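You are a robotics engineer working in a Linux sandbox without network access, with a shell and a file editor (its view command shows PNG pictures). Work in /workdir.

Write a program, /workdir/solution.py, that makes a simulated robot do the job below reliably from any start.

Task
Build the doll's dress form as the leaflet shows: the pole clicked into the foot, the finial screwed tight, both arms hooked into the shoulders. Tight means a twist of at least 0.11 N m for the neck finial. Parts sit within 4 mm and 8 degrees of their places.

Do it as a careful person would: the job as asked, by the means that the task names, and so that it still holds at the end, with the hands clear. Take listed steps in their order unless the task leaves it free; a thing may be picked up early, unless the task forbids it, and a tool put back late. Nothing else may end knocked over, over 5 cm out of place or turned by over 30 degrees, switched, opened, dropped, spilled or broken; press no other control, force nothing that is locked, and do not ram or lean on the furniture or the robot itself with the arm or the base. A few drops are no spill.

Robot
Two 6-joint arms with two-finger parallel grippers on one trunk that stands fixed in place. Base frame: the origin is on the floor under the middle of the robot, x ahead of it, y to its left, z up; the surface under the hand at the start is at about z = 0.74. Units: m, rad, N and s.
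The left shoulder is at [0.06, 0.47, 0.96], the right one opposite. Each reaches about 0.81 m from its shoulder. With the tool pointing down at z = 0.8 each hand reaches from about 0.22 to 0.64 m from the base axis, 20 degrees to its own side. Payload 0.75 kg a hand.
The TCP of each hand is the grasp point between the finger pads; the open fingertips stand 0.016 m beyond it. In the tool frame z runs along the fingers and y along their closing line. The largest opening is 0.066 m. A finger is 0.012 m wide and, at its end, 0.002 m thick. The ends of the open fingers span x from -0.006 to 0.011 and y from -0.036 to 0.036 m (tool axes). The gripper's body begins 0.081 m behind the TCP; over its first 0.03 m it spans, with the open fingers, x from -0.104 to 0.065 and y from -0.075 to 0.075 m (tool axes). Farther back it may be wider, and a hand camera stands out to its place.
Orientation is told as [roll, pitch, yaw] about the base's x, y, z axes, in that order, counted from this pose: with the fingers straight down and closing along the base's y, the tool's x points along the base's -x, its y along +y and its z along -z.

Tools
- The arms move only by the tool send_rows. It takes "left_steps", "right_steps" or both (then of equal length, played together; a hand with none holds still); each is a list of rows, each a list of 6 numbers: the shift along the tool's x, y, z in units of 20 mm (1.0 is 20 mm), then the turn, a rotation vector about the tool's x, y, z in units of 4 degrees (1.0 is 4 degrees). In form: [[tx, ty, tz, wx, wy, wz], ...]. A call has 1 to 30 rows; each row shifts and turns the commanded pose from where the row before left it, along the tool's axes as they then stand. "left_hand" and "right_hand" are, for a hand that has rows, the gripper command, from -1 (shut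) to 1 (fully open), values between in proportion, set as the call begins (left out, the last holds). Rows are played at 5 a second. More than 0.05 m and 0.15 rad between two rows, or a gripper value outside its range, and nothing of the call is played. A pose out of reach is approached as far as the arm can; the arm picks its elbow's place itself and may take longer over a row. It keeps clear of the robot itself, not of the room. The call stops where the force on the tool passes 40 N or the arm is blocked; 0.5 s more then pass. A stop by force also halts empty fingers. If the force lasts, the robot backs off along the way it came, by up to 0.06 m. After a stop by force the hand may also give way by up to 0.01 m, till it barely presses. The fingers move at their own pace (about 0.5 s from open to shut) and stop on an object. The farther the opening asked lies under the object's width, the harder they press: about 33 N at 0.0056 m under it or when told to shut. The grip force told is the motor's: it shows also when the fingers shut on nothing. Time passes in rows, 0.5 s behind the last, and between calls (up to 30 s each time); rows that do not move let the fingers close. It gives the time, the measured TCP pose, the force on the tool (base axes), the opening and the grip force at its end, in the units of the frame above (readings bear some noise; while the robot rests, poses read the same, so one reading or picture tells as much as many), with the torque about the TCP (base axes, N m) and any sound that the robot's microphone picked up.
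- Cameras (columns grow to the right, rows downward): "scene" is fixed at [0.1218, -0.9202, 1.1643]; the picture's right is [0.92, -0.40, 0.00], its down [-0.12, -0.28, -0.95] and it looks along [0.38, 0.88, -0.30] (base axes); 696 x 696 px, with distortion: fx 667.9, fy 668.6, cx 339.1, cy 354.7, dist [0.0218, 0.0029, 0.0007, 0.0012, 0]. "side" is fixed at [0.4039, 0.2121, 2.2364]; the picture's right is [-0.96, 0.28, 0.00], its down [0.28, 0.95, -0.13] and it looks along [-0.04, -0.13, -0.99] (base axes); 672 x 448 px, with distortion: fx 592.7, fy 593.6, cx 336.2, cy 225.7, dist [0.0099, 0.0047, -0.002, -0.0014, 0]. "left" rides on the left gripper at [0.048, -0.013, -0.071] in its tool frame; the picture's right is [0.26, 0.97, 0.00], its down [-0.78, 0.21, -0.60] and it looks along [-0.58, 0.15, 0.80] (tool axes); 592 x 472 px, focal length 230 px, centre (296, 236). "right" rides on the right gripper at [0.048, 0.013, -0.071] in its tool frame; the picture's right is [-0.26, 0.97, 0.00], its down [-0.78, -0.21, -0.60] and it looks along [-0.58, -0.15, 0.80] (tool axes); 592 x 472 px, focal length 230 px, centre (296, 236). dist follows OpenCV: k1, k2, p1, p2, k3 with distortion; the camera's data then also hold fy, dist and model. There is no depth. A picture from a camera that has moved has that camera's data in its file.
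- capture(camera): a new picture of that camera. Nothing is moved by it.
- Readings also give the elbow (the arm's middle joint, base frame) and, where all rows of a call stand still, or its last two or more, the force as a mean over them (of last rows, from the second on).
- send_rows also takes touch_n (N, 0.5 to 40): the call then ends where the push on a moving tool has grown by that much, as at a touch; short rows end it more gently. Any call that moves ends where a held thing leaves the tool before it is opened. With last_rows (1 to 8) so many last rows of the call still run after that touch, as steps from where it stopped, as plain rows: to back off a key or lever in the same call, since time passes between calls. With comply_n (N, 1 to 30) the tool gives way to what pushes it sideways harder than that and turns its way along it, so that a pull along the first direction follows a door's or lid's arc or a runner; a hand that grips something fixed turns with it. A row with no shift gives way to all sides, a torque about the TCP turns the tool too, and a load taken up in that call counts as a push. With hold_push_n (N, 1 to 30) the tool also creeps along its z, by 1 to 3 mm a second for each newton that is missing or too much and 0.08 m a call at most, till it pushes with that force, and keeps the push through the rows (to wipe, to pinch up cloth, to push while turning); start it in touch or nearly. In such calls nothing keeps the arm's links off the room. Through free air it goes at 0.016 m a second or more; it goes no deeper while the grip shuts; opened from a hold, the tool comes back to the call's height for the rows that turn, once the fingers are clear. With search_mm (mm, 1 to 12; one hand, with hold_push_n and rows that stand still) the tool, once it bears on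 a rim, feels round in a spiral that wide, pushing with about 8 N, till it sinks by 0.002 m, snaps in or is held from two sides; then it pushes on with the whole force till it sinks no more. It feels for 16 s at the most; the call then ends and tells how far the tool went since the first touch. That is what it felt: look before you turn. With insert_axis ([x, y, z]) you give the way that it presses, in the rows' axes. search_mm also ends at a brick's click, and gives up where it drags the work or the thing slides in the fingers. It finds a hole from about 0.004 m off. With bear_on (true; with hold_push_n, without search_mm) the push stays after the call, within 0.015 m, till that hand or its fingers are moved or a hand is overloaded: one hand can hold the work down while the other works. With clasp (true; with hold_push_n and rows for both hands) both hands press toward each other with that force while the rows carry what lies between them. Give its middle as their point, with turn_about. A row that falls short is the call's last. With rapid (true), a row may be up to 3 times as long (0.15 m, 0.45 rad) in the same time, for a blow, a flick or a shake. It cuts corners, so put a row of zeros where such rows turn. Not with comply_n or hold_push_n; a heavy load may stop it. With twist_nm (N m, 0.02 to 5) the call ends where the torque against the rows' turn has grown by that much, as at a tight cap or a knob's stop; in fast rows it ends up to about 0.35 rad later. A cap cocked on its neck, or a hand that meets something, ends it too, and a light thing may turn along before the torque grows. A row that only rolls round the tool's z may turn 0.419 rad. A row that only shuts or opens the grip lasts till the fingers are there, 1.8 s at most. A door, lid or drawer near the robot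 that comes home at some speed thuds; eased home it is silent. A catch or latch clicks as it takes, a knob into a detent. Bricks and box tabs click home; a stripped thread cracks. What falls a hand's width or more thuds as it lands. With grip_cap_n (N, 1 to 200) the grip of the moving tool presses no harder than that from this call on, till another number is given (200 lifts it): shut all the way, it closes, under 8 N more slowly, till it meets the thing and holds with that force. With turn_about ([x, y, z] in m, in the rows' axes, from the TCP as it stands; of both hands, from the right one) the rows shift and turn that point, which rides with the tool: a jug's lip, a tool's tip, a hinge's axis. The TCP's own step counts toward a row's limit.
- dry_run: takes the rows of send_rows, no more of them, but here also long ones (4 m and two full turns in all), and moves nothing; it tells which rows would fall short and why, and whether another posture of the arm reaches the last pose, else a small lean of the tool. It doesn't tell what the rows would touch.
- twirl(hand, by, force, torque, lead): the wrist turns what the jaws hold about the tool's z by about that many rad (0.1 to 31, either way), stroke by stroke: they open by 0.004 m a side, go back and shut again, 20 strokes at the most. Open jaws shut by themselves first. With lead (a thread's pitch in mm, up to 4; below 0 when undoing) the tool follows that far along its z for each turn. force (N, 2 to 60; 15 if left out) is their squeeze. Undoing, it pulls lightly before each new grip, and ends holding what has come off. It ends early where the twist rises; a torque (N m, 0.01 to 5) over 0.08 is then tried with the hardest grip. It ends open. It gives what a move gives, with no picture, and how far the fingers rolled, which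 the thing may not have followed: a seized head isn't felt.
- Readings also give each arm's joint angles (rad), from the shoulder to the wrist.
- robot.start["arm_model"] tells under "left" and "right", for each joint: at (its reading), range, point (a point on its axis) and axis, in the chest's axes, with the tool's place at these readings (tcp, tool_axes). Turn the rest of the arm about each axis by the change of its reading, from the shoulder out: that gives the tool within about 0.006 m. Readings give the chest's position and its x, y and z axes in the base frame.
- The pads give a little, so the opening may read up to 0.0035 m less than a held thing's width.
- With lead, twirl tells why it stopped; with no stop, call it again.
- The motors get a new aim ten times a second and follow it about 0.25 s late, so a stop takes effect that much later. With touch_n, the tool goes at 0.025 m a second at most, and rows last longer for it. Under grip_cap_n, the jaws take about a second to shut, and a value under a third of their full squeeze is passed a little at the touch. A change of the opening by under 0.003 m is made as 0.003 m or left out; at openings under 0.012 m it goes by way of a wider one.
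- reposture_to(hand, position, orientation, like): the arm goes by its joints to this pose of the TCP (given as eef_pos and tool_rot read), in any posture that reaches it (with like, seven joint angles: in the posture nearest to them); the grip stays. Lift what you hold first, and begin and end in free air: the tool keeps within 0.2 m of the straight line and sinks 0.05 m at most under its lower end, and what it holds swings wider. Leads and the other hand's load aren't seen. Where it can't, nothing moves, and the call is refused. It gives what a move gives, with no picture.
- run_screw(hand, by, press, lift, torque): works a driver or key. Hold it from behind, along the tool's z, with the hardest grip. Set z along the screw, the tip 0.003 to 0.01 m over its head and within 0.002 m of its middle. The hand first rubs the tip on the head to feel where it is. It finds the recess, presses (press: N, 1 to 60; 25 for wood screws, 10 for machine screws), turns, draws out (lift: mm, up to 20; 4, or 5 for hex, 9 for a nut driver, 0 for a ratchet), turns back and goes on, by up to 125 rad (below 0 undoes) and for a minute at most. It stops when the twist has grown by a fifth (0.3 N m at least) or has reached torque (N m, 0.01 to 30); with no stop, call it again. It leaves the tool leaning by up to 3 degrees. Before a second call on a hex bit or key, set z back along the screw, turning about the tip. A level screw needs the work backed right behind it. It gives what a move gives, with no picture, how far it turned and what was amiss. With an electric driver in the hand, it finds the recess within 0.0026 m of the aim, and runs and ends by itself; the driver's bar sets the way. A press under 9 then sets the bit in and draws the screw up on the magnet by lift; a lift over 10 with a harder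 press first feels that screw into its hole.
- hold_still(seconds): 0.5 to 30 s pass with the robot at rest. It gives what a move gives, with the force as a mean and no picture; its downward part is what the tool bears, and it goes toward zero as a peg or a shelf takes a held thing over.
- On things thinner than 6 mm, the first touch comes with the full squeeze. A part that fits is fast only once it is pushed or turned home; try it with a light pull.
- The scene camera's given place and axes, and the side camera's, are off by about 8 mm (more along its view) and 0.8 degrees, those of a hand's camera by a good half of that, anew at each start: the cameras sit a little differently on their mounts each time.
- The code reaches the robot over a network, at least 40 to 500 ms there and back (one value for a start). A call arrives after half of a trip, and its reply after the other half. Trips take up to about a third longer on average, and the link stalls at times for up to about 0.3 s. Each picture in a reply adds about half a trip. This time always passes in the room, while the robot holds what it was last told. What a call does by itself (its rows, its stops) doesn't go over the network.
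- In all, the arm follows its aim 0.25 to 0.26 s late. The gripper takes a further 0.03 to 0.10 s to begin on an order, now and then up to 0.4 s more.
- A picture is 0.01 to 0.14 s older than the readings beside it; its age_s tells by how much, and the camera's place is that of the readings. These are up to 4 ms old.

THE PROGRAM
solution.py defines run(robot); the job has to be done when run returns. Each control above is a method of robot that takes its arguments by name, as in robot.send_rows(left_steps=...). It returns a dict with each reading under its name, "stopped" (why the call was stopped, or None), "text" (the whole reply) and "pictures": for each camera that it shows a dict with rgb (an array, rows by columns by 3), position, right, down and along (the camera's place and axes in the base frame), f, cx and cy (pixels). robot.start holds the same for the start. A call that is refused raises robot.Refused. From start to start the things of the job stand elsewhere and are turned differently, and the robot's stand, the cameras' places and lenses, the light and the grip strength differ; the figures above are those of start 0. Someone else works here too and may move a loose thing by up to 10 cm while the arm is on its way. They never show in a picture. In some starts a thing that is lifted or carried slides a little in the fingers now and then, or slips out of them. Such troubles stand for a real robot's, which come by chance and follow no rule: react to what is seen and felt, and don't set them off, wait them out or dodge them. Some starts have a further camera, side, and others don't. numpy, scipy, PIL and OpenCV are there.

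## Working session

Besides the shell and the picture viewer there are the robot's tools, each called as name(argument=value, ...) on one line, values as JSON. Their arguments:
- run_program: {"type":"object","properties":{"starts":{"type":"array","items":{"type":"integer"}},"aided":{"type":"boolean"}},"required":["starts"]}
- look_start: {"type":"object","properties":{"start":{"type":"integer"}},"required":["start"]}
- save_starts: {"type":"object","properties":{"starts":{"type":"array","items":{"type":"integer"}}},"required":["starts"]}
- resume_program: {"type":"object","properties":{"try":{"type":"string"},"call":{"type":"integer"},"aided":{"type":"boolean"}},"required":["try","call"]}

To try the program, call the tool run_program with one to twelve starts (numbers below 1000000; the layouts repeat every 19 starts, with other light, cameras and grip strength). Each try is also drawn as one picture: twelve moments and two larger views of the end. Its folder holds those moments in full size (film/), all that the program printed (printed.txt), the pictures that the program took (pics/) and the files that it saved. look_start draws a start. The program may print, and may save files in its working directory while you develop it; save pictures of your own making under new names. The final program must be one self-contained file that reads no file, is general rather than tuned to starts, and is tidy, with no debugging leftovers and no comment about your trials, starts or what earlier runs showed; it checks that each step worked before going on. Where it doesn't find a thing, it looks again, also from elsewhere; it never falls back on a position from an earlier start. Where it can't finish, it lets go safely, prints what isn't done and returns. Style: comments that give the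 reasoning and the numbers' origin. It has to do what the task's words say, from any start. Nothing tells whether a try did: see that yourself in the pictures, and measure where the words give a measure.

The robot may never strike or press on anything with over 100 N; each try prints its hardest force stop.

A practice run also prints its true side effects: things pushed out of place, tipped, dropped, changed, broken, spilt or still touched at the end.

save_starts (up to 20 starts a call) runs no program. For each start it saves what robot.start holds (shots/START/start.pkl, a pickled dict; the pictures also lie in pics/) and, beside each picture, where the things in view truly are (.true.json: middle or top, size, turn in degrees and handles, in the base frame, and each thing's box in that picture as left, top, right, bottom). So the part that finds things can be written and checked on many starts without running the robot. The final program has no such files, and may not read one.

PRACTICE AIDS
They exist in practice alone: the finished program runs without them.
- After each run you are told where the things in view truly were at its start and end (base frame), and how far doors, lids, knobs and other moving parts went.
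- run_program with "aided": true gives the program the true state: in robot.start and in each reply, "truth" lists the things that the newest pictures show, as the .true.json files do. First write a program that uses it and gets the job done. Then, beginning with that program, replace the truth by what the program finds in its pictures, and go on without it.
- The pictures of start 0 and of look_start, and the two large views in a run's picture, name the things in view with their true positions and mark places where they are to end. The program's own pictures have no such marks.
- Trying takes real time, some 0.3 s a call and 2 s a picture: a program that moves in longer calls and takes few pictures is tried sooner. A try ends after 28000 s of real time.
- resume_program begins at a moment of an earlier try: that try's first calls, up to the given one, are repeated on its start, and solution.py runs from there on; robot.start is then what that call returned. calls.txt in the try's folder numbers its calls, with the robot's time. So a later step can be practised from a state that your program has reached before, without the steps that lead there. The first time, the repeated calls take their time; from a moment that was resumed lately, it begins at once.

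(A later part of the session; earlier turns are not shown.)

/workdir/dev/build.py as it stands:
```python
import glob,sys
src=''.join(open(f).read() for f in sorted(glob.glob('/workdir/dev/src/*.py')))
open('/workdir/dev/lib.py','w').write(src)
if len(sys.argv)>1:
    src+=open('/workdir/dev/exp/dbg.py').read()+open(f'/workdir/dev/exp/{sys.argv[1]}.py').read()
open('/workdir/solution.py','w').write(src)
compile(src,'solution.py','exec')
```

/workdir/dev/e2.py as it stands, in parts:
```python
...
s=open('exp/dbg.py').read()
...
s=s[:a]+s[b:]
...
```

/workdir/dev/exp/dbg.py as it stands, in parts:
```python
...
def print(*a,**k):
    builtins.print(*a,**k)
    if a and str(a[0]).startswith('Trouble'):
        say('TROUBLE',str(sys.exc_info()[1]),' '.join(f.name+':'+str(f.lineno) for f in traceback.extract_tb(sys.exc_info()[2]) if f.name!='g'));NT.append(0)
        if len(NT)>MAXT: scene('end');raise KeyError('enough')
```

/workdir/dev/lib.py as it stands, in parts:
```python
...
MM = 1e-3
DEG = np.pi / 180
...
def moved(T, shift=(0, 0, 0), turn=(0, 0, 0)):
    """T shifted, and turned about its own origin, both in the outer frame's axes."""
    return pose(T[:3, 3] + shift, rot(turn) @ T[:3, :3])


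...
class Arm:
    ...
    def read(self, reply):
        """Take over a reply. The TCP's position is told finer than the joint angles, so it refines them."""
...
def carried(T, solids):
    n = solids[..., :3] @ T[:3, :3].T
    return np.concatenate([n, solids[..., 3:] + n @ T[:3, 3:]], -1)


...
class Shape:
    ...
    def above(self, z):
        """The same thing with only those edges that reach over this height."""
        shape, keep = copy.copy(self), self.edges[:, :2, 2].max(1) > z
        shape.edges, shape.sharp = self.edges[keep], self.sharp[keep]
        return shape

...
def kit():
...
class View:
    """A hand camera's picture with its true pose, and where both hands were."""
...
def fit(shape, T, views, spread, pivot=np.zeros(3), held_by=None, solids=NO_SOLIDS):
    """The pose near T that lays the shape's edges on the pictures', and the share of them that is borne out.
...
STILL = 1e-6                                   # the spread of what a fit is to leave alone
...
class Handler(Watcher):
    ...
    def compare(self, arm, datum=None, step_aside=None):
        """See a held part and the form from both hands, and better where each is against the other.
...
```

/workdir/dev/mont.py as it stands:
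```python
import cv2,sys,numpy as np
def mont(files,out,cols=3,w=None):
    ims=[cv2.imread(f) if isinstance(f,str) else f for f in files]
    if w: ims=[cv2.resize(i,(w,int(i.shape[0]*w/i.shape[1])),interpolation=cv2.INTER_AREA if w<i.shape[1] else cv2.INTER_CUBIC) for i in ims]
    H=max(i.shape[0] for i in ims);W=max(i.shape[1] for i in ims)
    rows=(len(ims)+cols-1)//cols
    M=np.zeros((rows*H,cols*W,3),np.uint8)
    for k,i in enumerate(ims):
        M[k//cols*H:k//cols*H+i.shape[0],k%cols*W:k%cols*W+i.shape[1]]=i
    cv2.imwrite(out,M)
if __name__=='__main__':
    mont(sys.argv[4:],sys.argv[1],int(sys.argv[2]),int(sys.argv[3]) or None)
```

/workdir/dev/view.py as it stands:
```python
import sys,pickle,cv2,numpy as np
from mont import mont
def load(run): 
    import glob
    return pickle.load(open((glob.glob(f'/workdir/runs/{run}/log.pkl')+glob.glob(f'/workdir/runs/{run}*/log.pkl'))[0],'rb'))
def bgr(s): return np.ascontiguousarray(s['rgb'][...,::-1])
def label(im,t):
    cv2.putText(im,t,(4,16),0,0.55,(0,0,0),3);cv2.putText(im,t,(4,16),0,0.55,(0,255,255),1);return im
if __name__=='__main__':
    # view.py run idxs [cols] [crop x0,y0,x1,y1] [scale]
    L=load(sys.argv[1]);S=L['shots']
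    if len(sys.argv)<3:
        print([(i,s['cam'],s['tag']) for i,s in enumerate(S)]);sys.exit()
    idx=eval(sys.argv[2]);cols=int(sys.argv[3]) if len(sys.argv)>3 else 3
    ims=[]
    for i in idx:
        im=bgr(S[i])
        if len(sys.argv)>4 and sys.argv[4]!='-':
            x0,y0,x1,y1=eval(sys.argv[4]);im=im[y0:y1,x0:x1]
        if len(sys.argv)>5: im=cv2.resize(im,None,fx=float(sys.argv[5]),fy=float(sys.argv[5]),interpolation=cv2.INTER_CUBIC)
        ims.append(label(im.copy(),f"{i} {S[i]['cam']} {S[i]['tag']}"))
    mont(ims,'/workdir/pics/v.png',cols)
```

```bash
cd /workdir/dev; cat fv.py; cat mv.py; cat > /tmp/a.py <<'E'
import pickle,numpy as np
np.set_printoptions(precision=1,suppress=True,linewidth=200)
L=pickle.load(open('/workdir/runs/049_start114/log.pkl','rb'))
for i,f in enumerate(L['fits']):
    if f['n']<80 or 215<f['n']<232: print(i,f['n'],f['shape'],f['held'],'%.2f'%f['support'],f['step']*1e3,(f['T'][:3,3]*1e3),[(v[0],len(v[1])) for v in f['views']])
print(L['x'][:17]*1e3,L['x'][17:34]*1e3)
E
python3 /tmp/a.py; python3 mv.py 049_start114 40 60
```

```text
# fv.py RUN [fit idxs] cols size : overlay logged fits
from view import *
np.set_printoptions(precision=1,suppress=True,linewidth=200)
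L=load(sys.argv[1]);F=L['fits'];S=L['shots']
if len(sys.argv)<3:
    for i,f in enumerate(F): print(i,f['n'],f['tag'],f['shape'],'%.2f'%f['support'],f['step']*1e3,[(a,len(b)) for a,b in f['views']])
    sys.exit()
size=int(sys.argv[4]) if len(sys.argv)>4 else 400;ims=[]
for i in eval(sys.argv[2]):
    for k,a in F[i]['views']:
        if k<0: continue
        r=a if len(a) else np.array([[0,0],[592,472.]]);c=(r.min(0)+r.max(0))/2;z=size/max(np.ptp(r,axis=0).max()*1.25,60)
        im=cv2.warpAffine((255*(bgr(S[k])/255.)**.8).astype(np.uint8),np.c_[np.eye(2)*z,size/2-z*c].astype(float),(size,size),flags=cv2.INTER_CUBIC)
        for p in (a-c)*z+size/2: cv2.circle(im,(int(p[0]*8),int(p[1]*8)),6,(255,255,0),-1,16,3)
        ims.append(label(im,'f%d s%d %s %s %.2f'%(i,k,S[k]['cam'][0],F[i]['shape'],F[i]['support'])))
mont(ims,'/workdir/pics/v.png',int(sys.argv[3]) if len(sys.argv)>3 else 4)
from view import *
np.set_printoptions(precision=1,suppress=True,linewidth=200)
L=load(sys.argv[1]);lo,hi=int(sys.argv[2]),int(sys.argv[3])
for m in L['moves']:
    if lo<=m['n']<=hi: print(m['n'],m['arm'][0],m['rows'],'e',m['e']*1e3,'F',m['force'],{k:v for k,v in m['k'].items() if v is not None},'q',np.array2string(m['q'],precision=2))
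0 30 pole None 0.91 [-0.1  0.1  0.1 -4.9  0.9  0.1] [274.4 -89.1 761.9] [(0, 46)]
1 40 pole right 0.97 [-0.2  1.2  1.1  1.4 -5.1  4.6] [118.3   0.4  32. ] [(1, 32)]
2 40 pole right 0.82 [-0.1  1.5 -0.2 -4.1  0.5  4.9] [118.4   0.7  30.7] [(1, 32)]
3 40 pole right 0.85 [-0.   1.9 -2.5 -5.8 10.7  6.3] [118.5   1.1  28.4] [(1, 36)]
4 43 pole right 0.94 [ 0.1  0.3 -1.  -6.1  4.2  0.2] [118.5   0.7  31. ] [(2, 33)]
5 43 pole right 0.88 [ 0.2  0.3 -1.4 -9.8  6.1 -0.5] [118.6   0.8  30.5] [(2, 32)]
6 43 pole right 0.94 [-0.1  0.5 -2.2 -5.9 10.4  1.4] [118.2   0.9  29.7] [(2, 35)]
7 46 pole None 0.83 [0.6 3.2 1.9 0.  0.  0. ] [432.4  62.3 776.5] [(3, 88), (4, 86)]
8 46 pole right 0.88 [-0.3  0.1  0.6  1.5 -6.6 -0.4] [117.9   1.   30.3] [(2, 30), (3, 87), (4, 86)]
9 46 form None 0.61 [-1.5 -2.6 -0.5  0.   0.   0. ] [429.9  58.6 740.1] [(2, 0), (3, 201), (4, 213)]
10 53 pole right 0.91 [ 0.5  0.6 -2.4 -0.7 21.9  6.2] [118.4   1.6  27.8] [(5, 32)]
11 53 pole right 0.88 [ 0.5  0.6 -2.4 -0.9 21.9  6.1] [118.4   1.6  27.8] [(5, 33)]
12 53 pole right 0.83 [ 0.3  0.7 -3.2  0.8 25.6  7.2] [118.2   1.7  27.1] [(5, 30)]
13 56 pole None 0.65 [0.7 3.  1.1 0.  0.  0. ] [430.3  59.  777.8] [(6, 84), (7, 84)]
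14 56 pole right 0.75 [ -1.6  -0.2   1.   -3.9 -10.2  -2.7] [116.7   1.4  28.9] [(5, 35), (6, 84), (7, 86)]
15 56 form None 0.57 [ 2.6 -0.9 -0.3  0.   0.   0. ] [432.5  57.7 739.8] [(5, 0), (6, 231), (7, 234)]
16 64 pole right 0.94 [ 0.9  0.8 -4.2 -2.5 38.6  7.9] [117.6   2.2  24.7] [(8, 32)]
17 64 pole right 0.94 [ 0.9  0.8 -4.1 -3.7 38.   7.6] [117.7   2.2  24.8] [(8, 32)]
18 64 pole right 0.71 [  1.9   2.4 -11.1  20.1  73.5  19.7] [118.6   3.8  17.8] [(8, 31)]
19 67 pole None 0.60 [0.1 3.7 1.2 0.  0.  0. ] [432.   57.  775.8] [(9, 84), (10, 86)]
20 67 pole right 0.87 [-0.2 -0.1  0.9  3.3 -9.7 -1.2] [117.4   2.2  25.5] [(8, 33), (9, 84), (10, 84)]
21 67 form None 0.59 [-1.7  0.2  0.9  0.   0.   0. ] [430.8  58.  740.7] [(8, 0), (9, 216), (10, 205)]
22 74 pole right 0.94 [ 0.6 -0.4 -2.5  1.8 25.9 -2.5] [118.    1.7  23. ] [(11, 33)]
23 74 pole right 0.86 [ 0.5 -0.5 -2.5  2.9 26.2 -2.2] [118.    1.7  23. ] [(11, 34)]
24 74 pole right 0.00 [0. 0. 0. 0. 0. 0.] [117.4   2.2  25.5] [(11, 33)]
25 77 pole None 0.68 [0.3 2.6 0.8 0.  0.  0. ] [431.7  58.1 776. ] [(12, 89), (13, 85)]
26 77 pole right 0.86 [-0.3 -0.2  0.9  0.7 -6.1 -1.7] [117.6   1.6  23.9] [(11, 36), (12, 88), (13, 83)]
27 77 form None 0.54 [-0.1 -1.  -0.4  0.   0.   0. ] [430.7  56.9 740.2] [(11, 0), (12, 201), (13, 238)]
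85 217 pole right 0.94 [ 0.3 -0.2 -2.8  0.6 24.3 -1.1] [119.1   2.3  17.6] [(47, 31)]
86 217 pole right 0.90 [ 0.4 -0.2 -2.7  0.9 23.2 -1.2] [119.2   2.3  17.7] [(47, 31)]
87 217 pole right 0.91 [ 1.  -0.3 -2.2 -1.6 20.1 -2.6] [119.9   2.2  18.2] [(47, 30)]
88 220 pole None 0.80 [0.3 2.3 1.3 0.  0.  0. ] [433.3  56.9 776.3] [(48, 82), (49, 87)]
89 220 pole right 0.85 [-0.8 -0.2  0.7 -1.3 -2.6 -1.5] [118.3   2.1  18.3] [(47, 29), (48, 83), (49, 87)]
90 220 form None 0.55 [-2.2  0.4  0.2  0.   0.   0. ] [430.3  57.7 739.1] [(47, 0), (48, 222), (49, 203)]
[  5.   -1.2  -0.3 -20.8   2.1 -43.5   3.3   0.4  -4.3  -6.5  -0.2   0.2   0.4   0.1  -2.4   1.1  -1. ] [  5.4  -4.6   1.6  -7.8 -13.3  35.1   2.3  -1.2  -7.6   0.1   1.9   0.5  -0.4  -0.1  -1.3   0.6   4.3]
41 r 3 e [ 0.8  0.4 -1.2 -0.8 -1.6 -2.3] F [ 4.2  3.5 -0.6] {} q [ 0.71  0.83  1.42  1.91  0.92 -2.33]
45 l 31 e [ 1.4 -1.8  1.4 -8.1 -2.1 -2.2] F [ 4.3 -5.6 -2.4] {'gap': 0.066} q [ 0.99  0.35  2.06 -1.54  0.35  1.99]
47 r 1 e [-0.6 -0.3 -1.2 -3.7  5.4  1.9] F [-4.  -2.6 -0.2] {} q [ 0.71  0.83  1.43  1.92  0.93 -2.35]
48 r 1 e [ 0.6 -0.   0.5  1.8  2.9 -2.9] F [ 1.1 -0.9 -2.5] {} q [ 0.71  0.83  1.43  1.93  0.93 -2.35]
49 r 3 e [ 1.9  0.8  8.9 15.6 -4.8 -4.8] F [-0.8 -1.3  2.7] {'free': False} q [ 0.71  0.84  1.43  1.95  0.94 -2.38]
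50 r 2 e [ 0.7 -0.5 -2.  -2.7 -0.7 -0. ] F [ 6.6  3.1 -5.4] {'free': False} q [ 0.71  0.83  1.43  1.94  0.94 -2.37]
51 r 1 e [ 0.2 -0.3 -0.1 -2.1 -2.8  0.7] F [-2.  -0.7 -3.3] {} q [ 0.71  0.82  1.43  1.92  0.93 -2.35]
55 l 32 e [ 0.7 -1.   0.4 -5.6 -2.2 -0.9] F [ 0.7 -2.3  0.3] {'gap': 0.066} q [ 0.6   0.38  2.01  1.49  0.4  -1.84]
57 r 1 e [ 0.7 -0.7  1.  -0.5 -1.   0.6] F [-5.9 -4.   1.7] {} q [ 0.7   0.83  1.43  1.94  0.94 -2.37]
58 r 1 e [ 1.1 -0.7  0.8  2.3 -2.1 -0. ] F [ 2.6  0.9 -2.5] {} q [ 0.7   0.83  1.43  1.94  0.94 -2.37]
59 r 1 e [-0.3  0.4 -0.2 -3.7  0.9  0.9] F [ 3.1  2.3 -3.7] {} q [ 0.71  0.83  1.43  1.94  0.94 -2.37]
60 r 3 e [ 2.2  2.1 10.7 17.7 -2.5 -1.3] F [0.2 1.2 3.1] {'free': False} q [ 0.7   0.86  1.41  1.96  0.95 -2.39]
```

```bash
cd /workdir/dev; python3 fv.py 049_start114 "[8,9,14,15]" 4 400
```

```text
(no output)
```

View /workdir/pics/v.png

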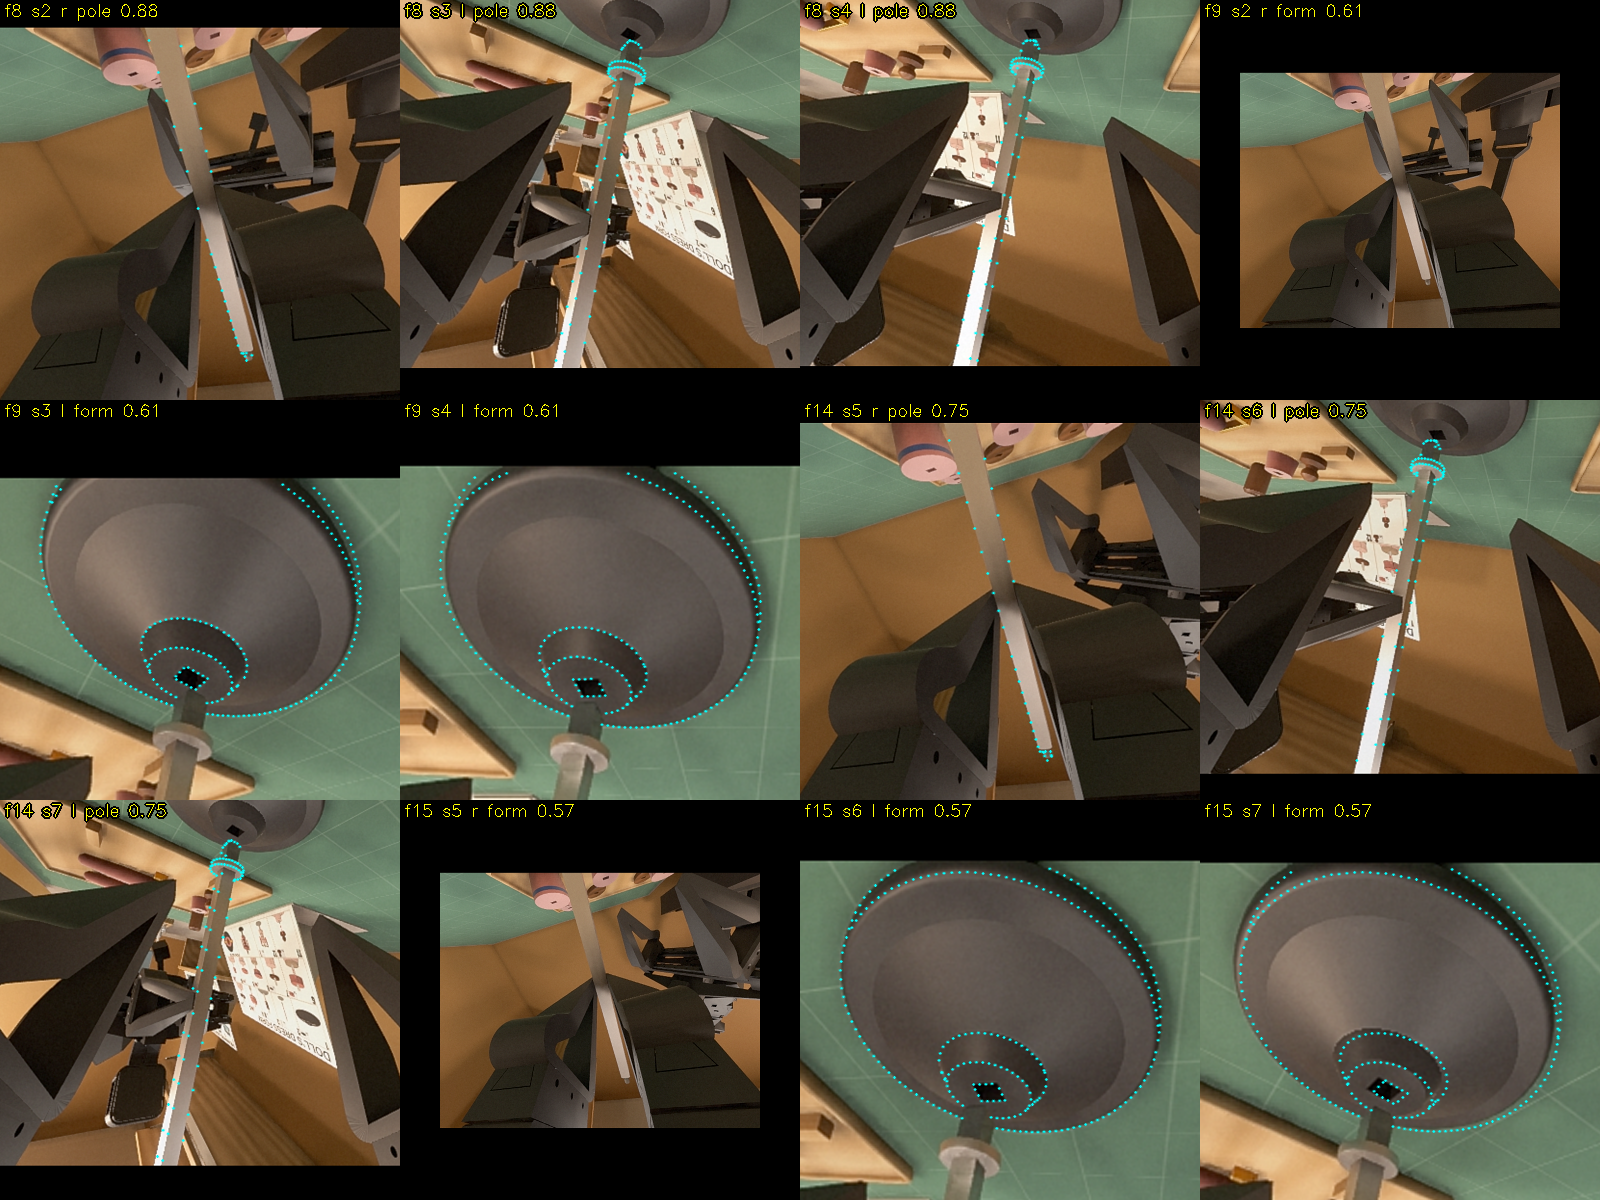

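```bash
cd /workdir/runs; f(){ echo "#### $1 $2"; awk "/== $2/{p=1} p{print} /CK/{if(p){exit}}" $1/dbg.txt | cut -c1-150; }; f 049_start127 "thread sleeve"; f 049_start127 "thread hip"; f 049_start127 "thread neck"; f 049_start125 "cap finial"; f 049_start118 "cap finial"; f 049_start114 "cap finial"; f 044_start65 "thread hip" | tail -14;  f 049_start117 "hook second"; cat /workdir/dev/view.py
```

```text
#### 049_start127 thread sleeve
[84 194] == thread sleeve
[84 194] plan right w 0.33 tilt 60 az 47 91 drop 0
[95 218] picked gap 27.5 from 48
[102 236] compare [  0.9  -0.3 238.9] r[-0.4  0.1  4.1] sup [83. 83. 87. 95. 91. 71.] F [2.1 1.1 0.3]
[104 240] trim True [  0.7  -0.1 239.5] r[ 0.  -0.1 -0. ]
[112 256] compare [ -1.1   0.2 243.3] r[ 0.7  0.1 -0.3] sup [91. 90. 92. 92. 79. 65.] F [ 1.6  2.1 -1.6]
[113 258] trim True [ -0.2  -0.1 237.2] r[-0.1  0.1 -0.3]
[121 274] compare [ -0.8   0.7 243.1] r[-0.6 -0.3  0.2] sup [90. 90. 90. 72. 69. 61.] F [ 2.6  2.  -1.6]
[126 283] trim True [  0.1   0.8 236.3] r[-0.4  0.2  0. ]
[134 299] compare [ -0.3  -0.7 243.5] r[ 0.1 -0.1 -1.8] sup [91. 91. 92. 72. 69. 65.] F [ 3.5  3.  -2.7]
[135 301] trim True [ -0.4  -1.5 238.8] r[ 0.2  0.3 -0.2]
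[138 311] leave [ 0.5  0.2 -1.2] r[ 0.1  0.2 -0.1] F [-5.8 -6.3  1.1]
[142 315] seated sleeve True 0.82 [ 0.4  0.  -1.   2.6 -0.9  0.1]
[142 315] CK thread_sleeve
#### 049_start127 thread hip
[142 315] == thread hip
[142 315] plan left w 0.31 tilt 55 az -90 -89 drop 0
[149 330] picked gap 56.3 from 66
[156 346] compare [ -2.7  -1.4 193.6] r[-0.  -0.   0.1] sup [99. 98. 99. 96. 97. 70.] F [-2.   0.3 -0.6]
[159 353] trim True [  0.3   0.5 188. ] r[ 0.3 -0.2 -0.1]
[167 367] compare [ -2.    2.7 193.4] r[ 0.5 -0.4  0.2] sup [98. 97. 98. 57. 75. 59.] F [ 1.5 -1.4 -4. ]
[170 373] trim True [ -0.2   0.1 188.4] r[-0.2  0.1  0.1]
[173 382] leave [-1.8  0.5  0.5] r[0.2 0.3 0.2] F [3.4 0.3 1.7]
[177 386] seated hip True 0.90 [-0.4 -1.3  0.4 -5.9 -2.9  0.8]
[177 386] CK thread_hip
#### 049_start127 thread neck
[304 646] == thread neck
[304 646] plan right w 0.29 tilt 35 az 58 61 drop 0
[314 671] picked gap 35.5 from 55
[321 689] compare [ 2.1  0.  43.6] r[ 0.  -0.1 -0.2] sup [96. 96. 97. 88. 94. 68.] F [-3.5 -7.  -4.3]
[322 692] trim True [-0.5  0.2 40.2] r[-0.  -0.1 -0.1]
[330 708] compare [ 0.5  0.3 43.4] r[-0.2  0.1 -0.4] sup [97. 96. 96. 78. 95. 60.] F [1.1 3.5 1.4]
[331 710] trim True [ 0.5  0.3 39.4] r[-0.1 -0.  -0.3]
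[339 726] compare [ 1.3  0.4 45.3] r[ 0.1 -0.2  0.5] sup [96. 96. 96. 91. 95. 55.] F [2.7 2.7 2. ]
[340 728] trim True [-0.5  2.  40.1] r[-0.1 -0.4  0. ]
[343 734] leave [0.3 0.9 1.1] r[ 0.4 -0.3 -0.1] F [ 6.7 13.7  7.2]
[347 738] seated neck True 0.93 [ 1.2  1.1 -0.1  7.3 -8.8 -0.9]
[347 738] CK thread_neck
#### 049_start125 cap finial
[293 553] == cap finial
[293 553] plan right w 0.36 tilt 45 az 75 106 drop 0
[300 568] picked gap 30.4 from 39
[307 582] compare [-1.5  1.9 15.6] r[ 0.1 -0.1  0.1] sup [63. 63. 62. 84. 70. 77.] F [5.1 5.5 1.3]
[314 592] trim False [-0.5  0.  13. ] r[-0.1  0.1  0.1]
[321 604] compare [ 1.2 -0.2 12.2] r[-0.3 -0.1  0.2] sup [60. 60. 60. 49. 57. 56.] F [2.9 3.5 1.3]
[326 611] trim True [ 0.1  0.2 11.7] r[-0.2  0.1  0.3]
[333 622] compare [-0.2  0.3 11. ] r[-0.3 -0.1  0.4] sup [58. 62.  8. 68. 67. 72.] F [4.  4.2 2.8]
[336 627] trim True [ 0.   0.8 11. ] r[-0.1 -0.1  0.1]
[337 629] leave [0.5 0.5 1.5] r[ 0.1 -0.3 -0. ] F [-2.2 -4.5 -1. ]
[341 632] seated finial True 0.55 [ 0.3 -0.2  0.   7.5  6.6 -3.4]
[341 632] CK cap_finial
#### 049_start118 cap finial
[268 522] == cap finial
[268 522] plan right w 0.46 tilt 40 az -16 15 drop 0
[277 542] picked gap 30.4 from 52
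[284 559] compare [ 0.   0.1 15.7] r[-0.2 -0.4  0.5] sup [70. 72. 71. 72. 72. 77.] F [1.9 8.5 0.4]
[285 561] trim True [-0.6  0.   8.7] r[0.1 0.4 0. ]
[293 576] compare [ 1.1 -1.3 12.6] r[ 0.4 -0.5  0.7] sup [71. 72. 71. 83. 67. 56.] F [-0.9 -2.6 -0.6]
[300 588] trim False [-0.   0.2 10.5] r[ 0.7 -0.6  0.6]
[301 589] leave [ 0.9 -0.4 -0.3] r[-0.2 -0.3  0.1] F [-1.3 -0.3  0.7]
[305 593] seated finial True 0.65 [-0.4 -0.1 -0.   7.3 11.1  3.2]
[305 593] CK cap_finial
#### 049_start114 cap finial
[430 859] == cap finial
[430 859] plan right w 0.41 tilt 45 az 76 105 drop 0
[439 877] picked gap 30.6 from 52
[446 891] compare [-0.6  0.2 16.2] r[-0.3 -0.2 -0.5] sup [65. 60. 68. 77. 70. 80.] F [-11.5 -11.9  -6.6]
[450 898] trim True [ 0.6  0.2 12.6] r[ 0.   0.2 -0. ]
[457 911] compare [ 1.3  0.7 11.8] r[-0.   0.2 -0.4] sup [63. 70. 63. 66. 65. 68.] F [ 0.3 -0.3  0. ]
[462 920] trim True [ 0.   0.2 10.9] r[ 0.1  0.3 -0. ]
[463 922] leave [ 0.3 -0.2 -0.1] r[ 0.1 -0.   0. ] F [-2.2 -1.7 -2.4]
[467 925] seated finial True 0.78 [ 0.2 -0.1 -0.2 -4.  -2.   3.2]
[467 925] CK cap_finial
[117 282] == thread hip
[125 303] picked gap 55.4 from 66
[125 303] put hip [484. 164. 740.] r[0.  0.  7.7]
[131 317] plan left w 0.16 tilt 55 az 8 -89 drop 0
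[138 331] picked gap 56.2 from 66
[145 347] compare [  2.5   0.  191.3] r[-0.1  0.2  0.3] sup [97. 97. 97. 86. 93. 65.] F [-2.7  3.  -4.1]
[147 352] trim True [ -0.2   0.1 188. ] r[ 0.2 -0.1 -0.2]
[155 366] compare [ -1.8   1.5 190.1] r[0.3 2.4 0.1] sup [97. 98. 97. 60. 76. 55.] F [ 4.7 -2.7 -2. ]
[157 371] trim True [ -0.4  -0.2 188.3] r[-0.1  0.   0.1]
[165 385] compare [  0.8  -1.8 193.3] r[ 0.   2.1 -0.1] sup [95. 95. 95. 58. 75. 56.] F [ 2.1 -1.8 -1.6]
[167 390] trim True [  0.4   1.6 190.5] r[ 0.5 -0.1  0.1]
[170 399] leave [0.2 0.6 0.6] r[-0.  -0.1  0.2] F [ 1.6  0.4 -2.9]
[174 403] seated hip True 0.99 [ 0.6 -0.7  0.8 -7.7 -2.9  4. ]
[174 403] CK thread_hip
#### 049_start117 hook second
[493 953] == hook second arm
[505 989] roll 3.13 True q6 -2.18 tq 0.0 gap 0.0569
[510 1000] turned [336.8  79.4 739.1] r[ -0.   -0.  178.2] None None
[510 1000] plan right w 0.21 tilt 75 az -145 91 drop 0
[518 1018] picked gap 19.0 from 41
[524 1031] compare [-22.6  -4.5  26.6] r[-0.1 -0.5  0.6] sup [69. 63. 70. 83. 75. 68.] F [-4.2 -5.  -0.7]
[529 1039] compare [-1.2  0.2 25.2] r[ 1.4  1.  -0. ] sup [74. 68. 70. 69. 73. 69.] F [ 1.  -0.4 -2.1]
[536 1050] trim False [-0.7 -0.7 21.1] r[-0.3  0.2 -0.1]
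[539 1052] compare [-1.6 -1.  15.7] r[-0.3 -0.8 -2.5] sup [70. 72. 73. 70. 71. 59.] F [-4.2 -2.1  4.4]
[545 1061] compare [-1.  -2.3 21.1] r[-2.7 -0.4  1.5] sup [71. 73. 70. 82. 73. 65.] F [-1.1  0.4  0.3]
[551 1071] trim True [-0.1 -0.1 19.8] r[-0.1 -0.1 -0.1]
[554 1073] compare [0.1 0.  2.2] r[ 2.4  0.4 -0.8] sup [74. 77. 73. 81. 78. 57.] F [-2.2 -0.2 -1.3]
[555 1076] leave [-1.2 -0.5  1.8] r[-0.1  5.2  0.1] F [-7.7 -7.6  2.3]
[559 1080] seated second arm True 0.71 [ 1.5  1.6  0.4  1.1 -6.4 -6.5]
[559 1080] CK hook_second
import sys,pickle,cv2,numpy as np
from mont import mont
def load(run): 
    import glob
    return pickle.load(open((glob.glob(f'/workdir/runs/{run}/log.pkl')+glob.glob(f'/workdir/runs/{run}*/log.pkl'))[0],'rb'))
def bgr(s): return np.ascontiguousarray(s['rgb'][...,::-1])
def label(im,t):
    cv2.putText(im,t,(4,16),0,0.55,(0,0,0),3);cv2.putText(im,t,(4,16),0,0.55,(0,255,255),1);return im
if __name__=='__main__':
    # view.py run idxs [cols] [crop x0,y0,x1,y1] [scale]
    L=load(sys.argv[1]);S=L['shots']
    if len(sys.argv)<3:
        print([(i,s['cam'],s['tag']) for i,s in enumerate(S)]);sys.exit()
    idx=eval(sys.argv[2]);cols=int(sys.argv[3]) if len(sys.argv)>3 else 3
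    ims=[]
    for i in idx:
        im=bgr(S[i])
        if len(sys.argv)>4 and sys.argv[4]!='-':
            x0,y0,x1,y1=eval(sys.argv[4]);im=im[y0:y1,x0:x1]
        if len(sys.argv)>5: im=cv2.resize(im,None,fx=float(sys.argv[5]),fy=float(sys.argv[5]),interpolation=cv2.INTER_CUBIC)
        ims.append(label(im.copy(),f"{i} {S[i]['cam']} {S[i]['tag']}"))
    mont(ims,'/workdir/pics/v.png',cols)
```

```bash
cd /workdir/dev; for a in "049_start127 104 137" "049_start127 159 172" "049_start127 322 342" "049_start125 314 337" "044_start65 147 169"; do echo "## $a"; python3 mv.py $a | grep "'free': False" | cut -c1-100; done
```

```text
## 049_start127 104 137
105 r 3 e [ 0.2 -0.1 -0.7  0.4 -0.8 -0.7] F [ 0.9  0.8 -0.1] {'free': False} q [ 0.9   0.4   1.42  1
106 r 4 e [ 0.3  0.9  7.2 13.7 -1.5 -0.2] F [7.5 6.5 7.3] {'free': False} q [ 0.9   0.41  1.44  1.09
107 r 2 e [-0.8  1.5  0.3  0.5 -6.   6.6] F [ 1.3  2.3 -2.1] {'free': False} q [ 0.9   0.41  1.42  1
114 r 3 e [ 1.   0.4  1.4  1.3 -3.1 -0.6] F [0.9 0.2 1.2] {'free': False} q [ 0.9   0.41  1.4   1.  
115 r 4 e [ 0.   1.7  6.6 12.8  1.   0.7] F [ 0.7 -1.1  3.2] {'free': False} q [ 0.9   0.42  1.43  1
116 r 2 e [-0.  -0.2  1.2 -1.  -2.5 -1.5] F [-3.8 -3.6 -4.7] {'free': False} q [ 0.9   0.41  1.41  1
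127 r 3 e [ 0.6  0.1  0.1 -2.3  3.1 -3.3] F [ 2.   0.5 -1.1] {'free': False} q [ 0.9   0.41  1.4   1
128 r 4 e [-0.2 -0.3  5.8 11.3 -0.8 -4.1] F [1.5 1.2 2.7] {'free': False} q [ 0.9   0.41  1.44  1.09
129 r 2 e [-0.9 -0.9  0.5  1.7 -4.  -1.9] F [-1.6  0.2 -3.4] {'free': False} q [ 0.9   0.4   1.43  1
136 r 3 e [ 0.7  0.9  1.4  6.1 -5.1  0.6] F [6.1 6.4 2.6] {'free': False} q [ 0.89  0.41  1.4   1.05
137 r 4 e [-0.6  1.   3.2  5.4 -7.1 -0. ] F [-3.4 -2.4 -1.3] {'free': False} q [ 0.89  0.42  1.43  1
## 049_start127 159 172
160 l 3 e [ 0.2 -0.5  1.3 -2.6 -0.5  4.1] F [-4.6  4.1 -2.7] {'free': False} q [ 0.66  0.09  1.85  1
161 l 4 e [  1.2  -2.9  10.5 -25.6  -6.1   5.1] F [4.1 0.2 9.1] {'free': False} q [ 0.66  0.1   1.87
162 l 2 e [ 0.4  0.1 -1.   3.  -4.8 -1.2] F [-0.6  1.4 -5.5] {'free': False} q [ 0.66  0.09  1.86  1
171 l 3 e [-1.1 -0.3  0.5 -1.9 -0.1 -2. ] F [ 1.1  0.8 -0.7] {'free': False} q [ 0.65  0.09  1.86  1
172 l 4 e [-0.9 -1.3  0.5 -0.3  6.1 -0.7] F [ 6.4 -4.4  2.4] {'free': False} q [ 0.65  0.11  1.89  1
## 049_start127 322 342
323 r 3 e [ 0.8 -0.   3.5  3.5 -1.2 -2.3] F [1.4 5.8 1.6] {'free': False} q [1.07 0.53 1.07 0.   0.9
324 r 4 e [ 0.4  1.7  7.8 11.6 -9.  -2.8] F [-1.7 -1.3  5.2] {'free': False} q [ 1.08  0.53  1.11 -0
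325 r 2 e [ 0.8 -0.   2.7 -1.8 -3.6 -1. ] F [2.9 7.2 0.3] {'free': False} q [ 1.08  0.53  1.08 -0.01
332 r 3 e [ 0.2  0.1  0.7  1.9 -2.2 -4.7] F [ 1.8  4.6 -1.8] {'free': False} q [ 1.08  0.52  1.08 -0
333 r 4 e [ 0.4  1.8  7.  13.3 -5.5 -2.7] F [-0.5 -1.5  4.1] {'free': False} q [1.08 0.52 1.12 0.   
334 r 2 e [-0.6 -1.1  2.4  1.4 -0.7 -0.6] F [-0.3  0.2 -2. ] {'free': False} q [1.08 0.52 1.1  0.   
341 r 3 e [-0.4 -0.  -0.2  1.4  2.1  2.3] F [ 4.4 10.2  5.4] {'free': False} q [ 1.08  0.53  1.08 -0
342 r 4 e [ 0.1 -1.3  0.4 -1.6 -4.2  4.2] F [-2.6 -6.4 -3.1] {'free': False} q [ 1.08  0.53  1.13 -0
## 049_start125 314 337
315 r 4 e [  0.5   1.6   9.2  19.1 -13.7   2.4] F [2.3 3.8 2.2] {'free': False} q [ 0.94  0.65  0.93
316 r 2 e [ 1.4 -0.4  0.6 -1.  -7.8  0.4] F [-11.7 -14.4  -7.9] {'free': False} q [ 0.94  0.65  0.9 
327 r 3 e [-0.1  0.   6.4  8.9 -8.6  2. ] F [10.8 12.6  4.6] {'free': False} q [ 0.94  0.65  0.94  0
328 r 2 e [-0.2 -0.3 -2.3 -4.1 -1.6 -0.4] F [11.9 12.9  4.2] {'free': False} q [ 0.94  0.65  0.92  0
337 r 3 e [ 0.8 -0.4  3.9  4.6 -3.5 -0.4] F [-2.2 -4.5 -1. ] {'free': False} q [ 0.94  0.65  0.93  0
## 044_start65 147 169
148 l 3 e [ 0.6 -2.1  0.8 -3.   0.1  3. ] F [ 4.1 -1.8  0.7] {'free': False} q [ 0.66  0.06  1.89  1
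149 l 4 e [  1.1  -2.6  11.4 -25.2  -1.4   7.6] F [0.1 0.6 8.4] {'free': False} q [ 0.66  0.07  1.91
150 l 2 e [ 1.  -0.2 -1.1  2.9  2.2  2.2] F [ 2.8 -2.7 -4. ] {'free': False} q [ 0.66  0.06  1.89  1
158 l 3 e [ 0.7 -0.5  0.1 -1.6 -0.9  1.9] F [ 2.7 -1.6  1.1] {'free': False} q [ 0.65  0.06  1.92  1
159 l 4 e [  1.1  -1.7  10.5 -23.1  -1.4   7. ] F [ 6.8 -1.7 10.4] {'free': False} q [ 0.65  0.07  1
160 l 2 e [ 0.3  0.3 -1.7  6.   0.2  1.2] F [ 1.  -1.5 -4. ] {'free': False} q [ 0.65  0.06  1.92  1
168 l 3 e [ 0.9 -0.7 -0.  -2.4  0.8  4.7] F [2.5 0.6 0. ] {'free': False} q [ 0.63  0.07  1.93  1.22
169 l 4 e [-0.6 -0.6  0.8 -4.5  5.   1.9] F [0.7 0.2 1.8] {'free': False} q [ 0.63  0.09  1.96  1.26
```

```bash
cd /workdir/dev; python3 build.py; cat > t23.py <<'E'
# replay compare() for the pole with other ways of setting the far views right
import sys,glob,pickle,types
exec(open('/workdir/dev/lib.py').read())
np.set_printoptions(precision=1,suppress=True,linewidth=200)
K={p.name:p for p in kit()};pole,foot=K['pole'],K['foot']
class A: mat_colour=None
def view(s,arms):
    for n,a in arms.items(): a.tool,a.gap=s['tool'][n],s['gap'][n]
    arms[s['cam']].mount=s['mount']
    return View(s,s['tool'][s['cam']]@s['mount'],arms[s['cam']],list(arms.values()))
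def held(T,views,arm,slack):
    closing=np.abs(T[1,:3])**2;spread=slack*np.r_[2-closing,1.5+2*closing]*np.repeat([MM,DEG],3)
    return fit(pole.shape,T,views,spread,pole.grip_point,arm)
def run(L,i,mode):
    F=L['fits'];f0,f1,f2=F[i:i+3];arms={'left':A(),'right':A()};arm=arms[f1['held']]
    V=[view(L['shots'][k],arms) for k,_ in f1['views']];own,far=V[0],V[1:]
    tool=own.tools[arm];P=f1['T0'];tool=L['shots'][f1['views'][-1][0]]['tool'][f1['held']]
    for rep in range(2 if mode>=2 else 1):
        place=tool@P
        for group in ([far] if mode==0 else [[v] for v in far]):
            seen,s0=fit(pole.shape,place,group,[(2,.7)[rep]*MM]*3+[STILL]*3)
            for v in group: v.camera=moved(v.camera,(place-seen)[:3,3])
        if not rep or mode==4: P,s1=held(P,V,arm,.7)
    sol=carried(tool@P,pole.shape.solids)
    T,s2=fit(foot.shape,f2['T0'],V,[1.5*MM,1.5*MM,MM]+[STILL]*3,solids=sol)
    if mode>=3: T,s2=fit(foot.shape.above(15*MM),T,V,[1*MM,1*MM,MM]+[STILL]*3,solids=sol)
    return (T[:3,3]-(tool@P)[:3,3])*1e3,T[:3,3]*1e3,s1,s2
for r in sys.argv[1:]:
  for d in sorted(glob.glob(f'/workdir/runs/{r}*')):
    L=pickle.load(open(d+'/log.pkl','rb'));F=L['fits'];print(d)
    for i,f in enumerate(F[:-2]):
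        if f['shape']=='pole' and f['held'] is None and F[i+1]['held'] and len(F[i+1]['views'])==3 and F[i+2]['shape']=='form':
            out=[run(L,i,m) for m in (0,1,2,3)]
            print(f['n'],' | '.join('%s %.2f %.2f'%((o[0]-out[0][0]*(k>0))[:2] if len(sys.argv)>2 else o[1][:2],o[2],o[3]) for k,o in enumerate(out)))
E
python3 t23.py 049_start114; python3 t23.py 049_start11[0-35-9] 049_start12
```

```text
/workdir/runs/049_start114
46 [429.9  58.6] 0.88 0.61 | [429.3  59.1] 0.89 0.67 | [429.3  59.1] 0.89 0.67 | [429.1  59.3] 0.89 0.78
56 [432.5  57.7] 0.75 0.57 | [430.7  58.5] 0.70 0.64 | [432.  58.] 0.70 0.60 | [431.9  58. ] 0.70 0.56
67 [430.8  58. ] 0.87 0.59 | [430.4  56.9] 0.78 0.61 | [430.2  56.8] 0.78 0.62 | [430.3  56.8] 0.78 0.55
77 [430.7  56.9] 0.86 0.54 | [431.1  58.9] 0.83 0.68 | [431.4  59. ] 0.83 0.63 | [431.5  59.2] 0.83 0.58
88 [432.7  56.6] 0.77 0.55 | [431.7  59.1] 0.60 0.53 | [431.8  59.2] 0.60 0.53 | [431.3  59.3] 0.60 0.48
99 [432.   59.6] 0.83 0.54 | [432.8  61.1] 0.83 0.59 | [430.8  60.4] 0.83 0.56 | [430.7  61. ] 0.83 0.62
110 [431.7  57.6] 0.65 0.58 | [431.3  60.2] 0.59 0.50 | [432.1  59.2] 0.59 0.48 | [431.4  59.8] 0.59 0.47
164 [430.   61.1] 0.81 0.49 | [431.2  60.1] 0.77 0.57 | [429.6  61.5] 0.77 0.58 | [429.4  61.9] 0.77 0.81
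174 [432.2  59. ] 0.89 0.47 | [432.5  60. ] 0.71 0.61 | [432.5  60. ] 0.71 0.61 | [430.3  60. ] 0.71 0.55
187 [431.5  58.5] 0.84 0.61 | [430.9  59.3] 0.66 0.68 | [431.3  59.3] 0.66 0.72 | [431.5  59.1] 0.66 0.62
198 [430.6  57.3] 0.91 0.56 | [431.   59.2] 0.88 0.66 | [431.1  59.2] 0.88 0.64 | [431.3  59.4] 0.88 0.58
210 [432.5  57.3] 0.87 0.60 | [430.4  57.6] 0.90 0.68 | [430.4  57.3] 0.90 0.66 | [430.4  57.8] 0.90 0.67
220 [430.3  57.7] 0.85 0.55 | [432.2  58.9] 0.76 0.60 | [432.6  59.2] 0.76 0.60 | [432.4  59.3] 0.76 0.52
/workdir/runs/049_start110
/workdir/runs/049_start111
48 [ 0.1 -2.1] 0.83 0.67 | [-0.1  0.8] 0.82 0.72 | [-0.1  0.8] 0.82 0.72 | [-0.4  2.2] 0.82 0.92
/workdir/runs/049_start112
/workdir/runs/049_start113
48 [-0.6 -5. ] 0.88 0.58 | [-0.5  0.2] 0.86 0.71 | [-0.4  0.2] 0.86 0.70 | [-0.6  0.5] 0.86 0.82
/workdir/runs/049_start115
/workdir/runs/049_start116
/workdir/runs/049_start117
/workdir/runs/049_start118
/workdir/runs/049_start125
45 [ 0.4 -4.3] 0.88 0.62 | [-0.1  0.2] 0.85 0.73 | [-0.2  0.2] 0.85 0.72 | [-0.6  0.5] 0.85 0.76
/workdir/runs/049_start127
61 [-0.2  0.8] 0.91 0.69 | [-0.6  1. ] 0.75 0.62 | [-0.5  1.1] 0.75 0.59 | [-0.3  0.6] 0.75 0.67
```

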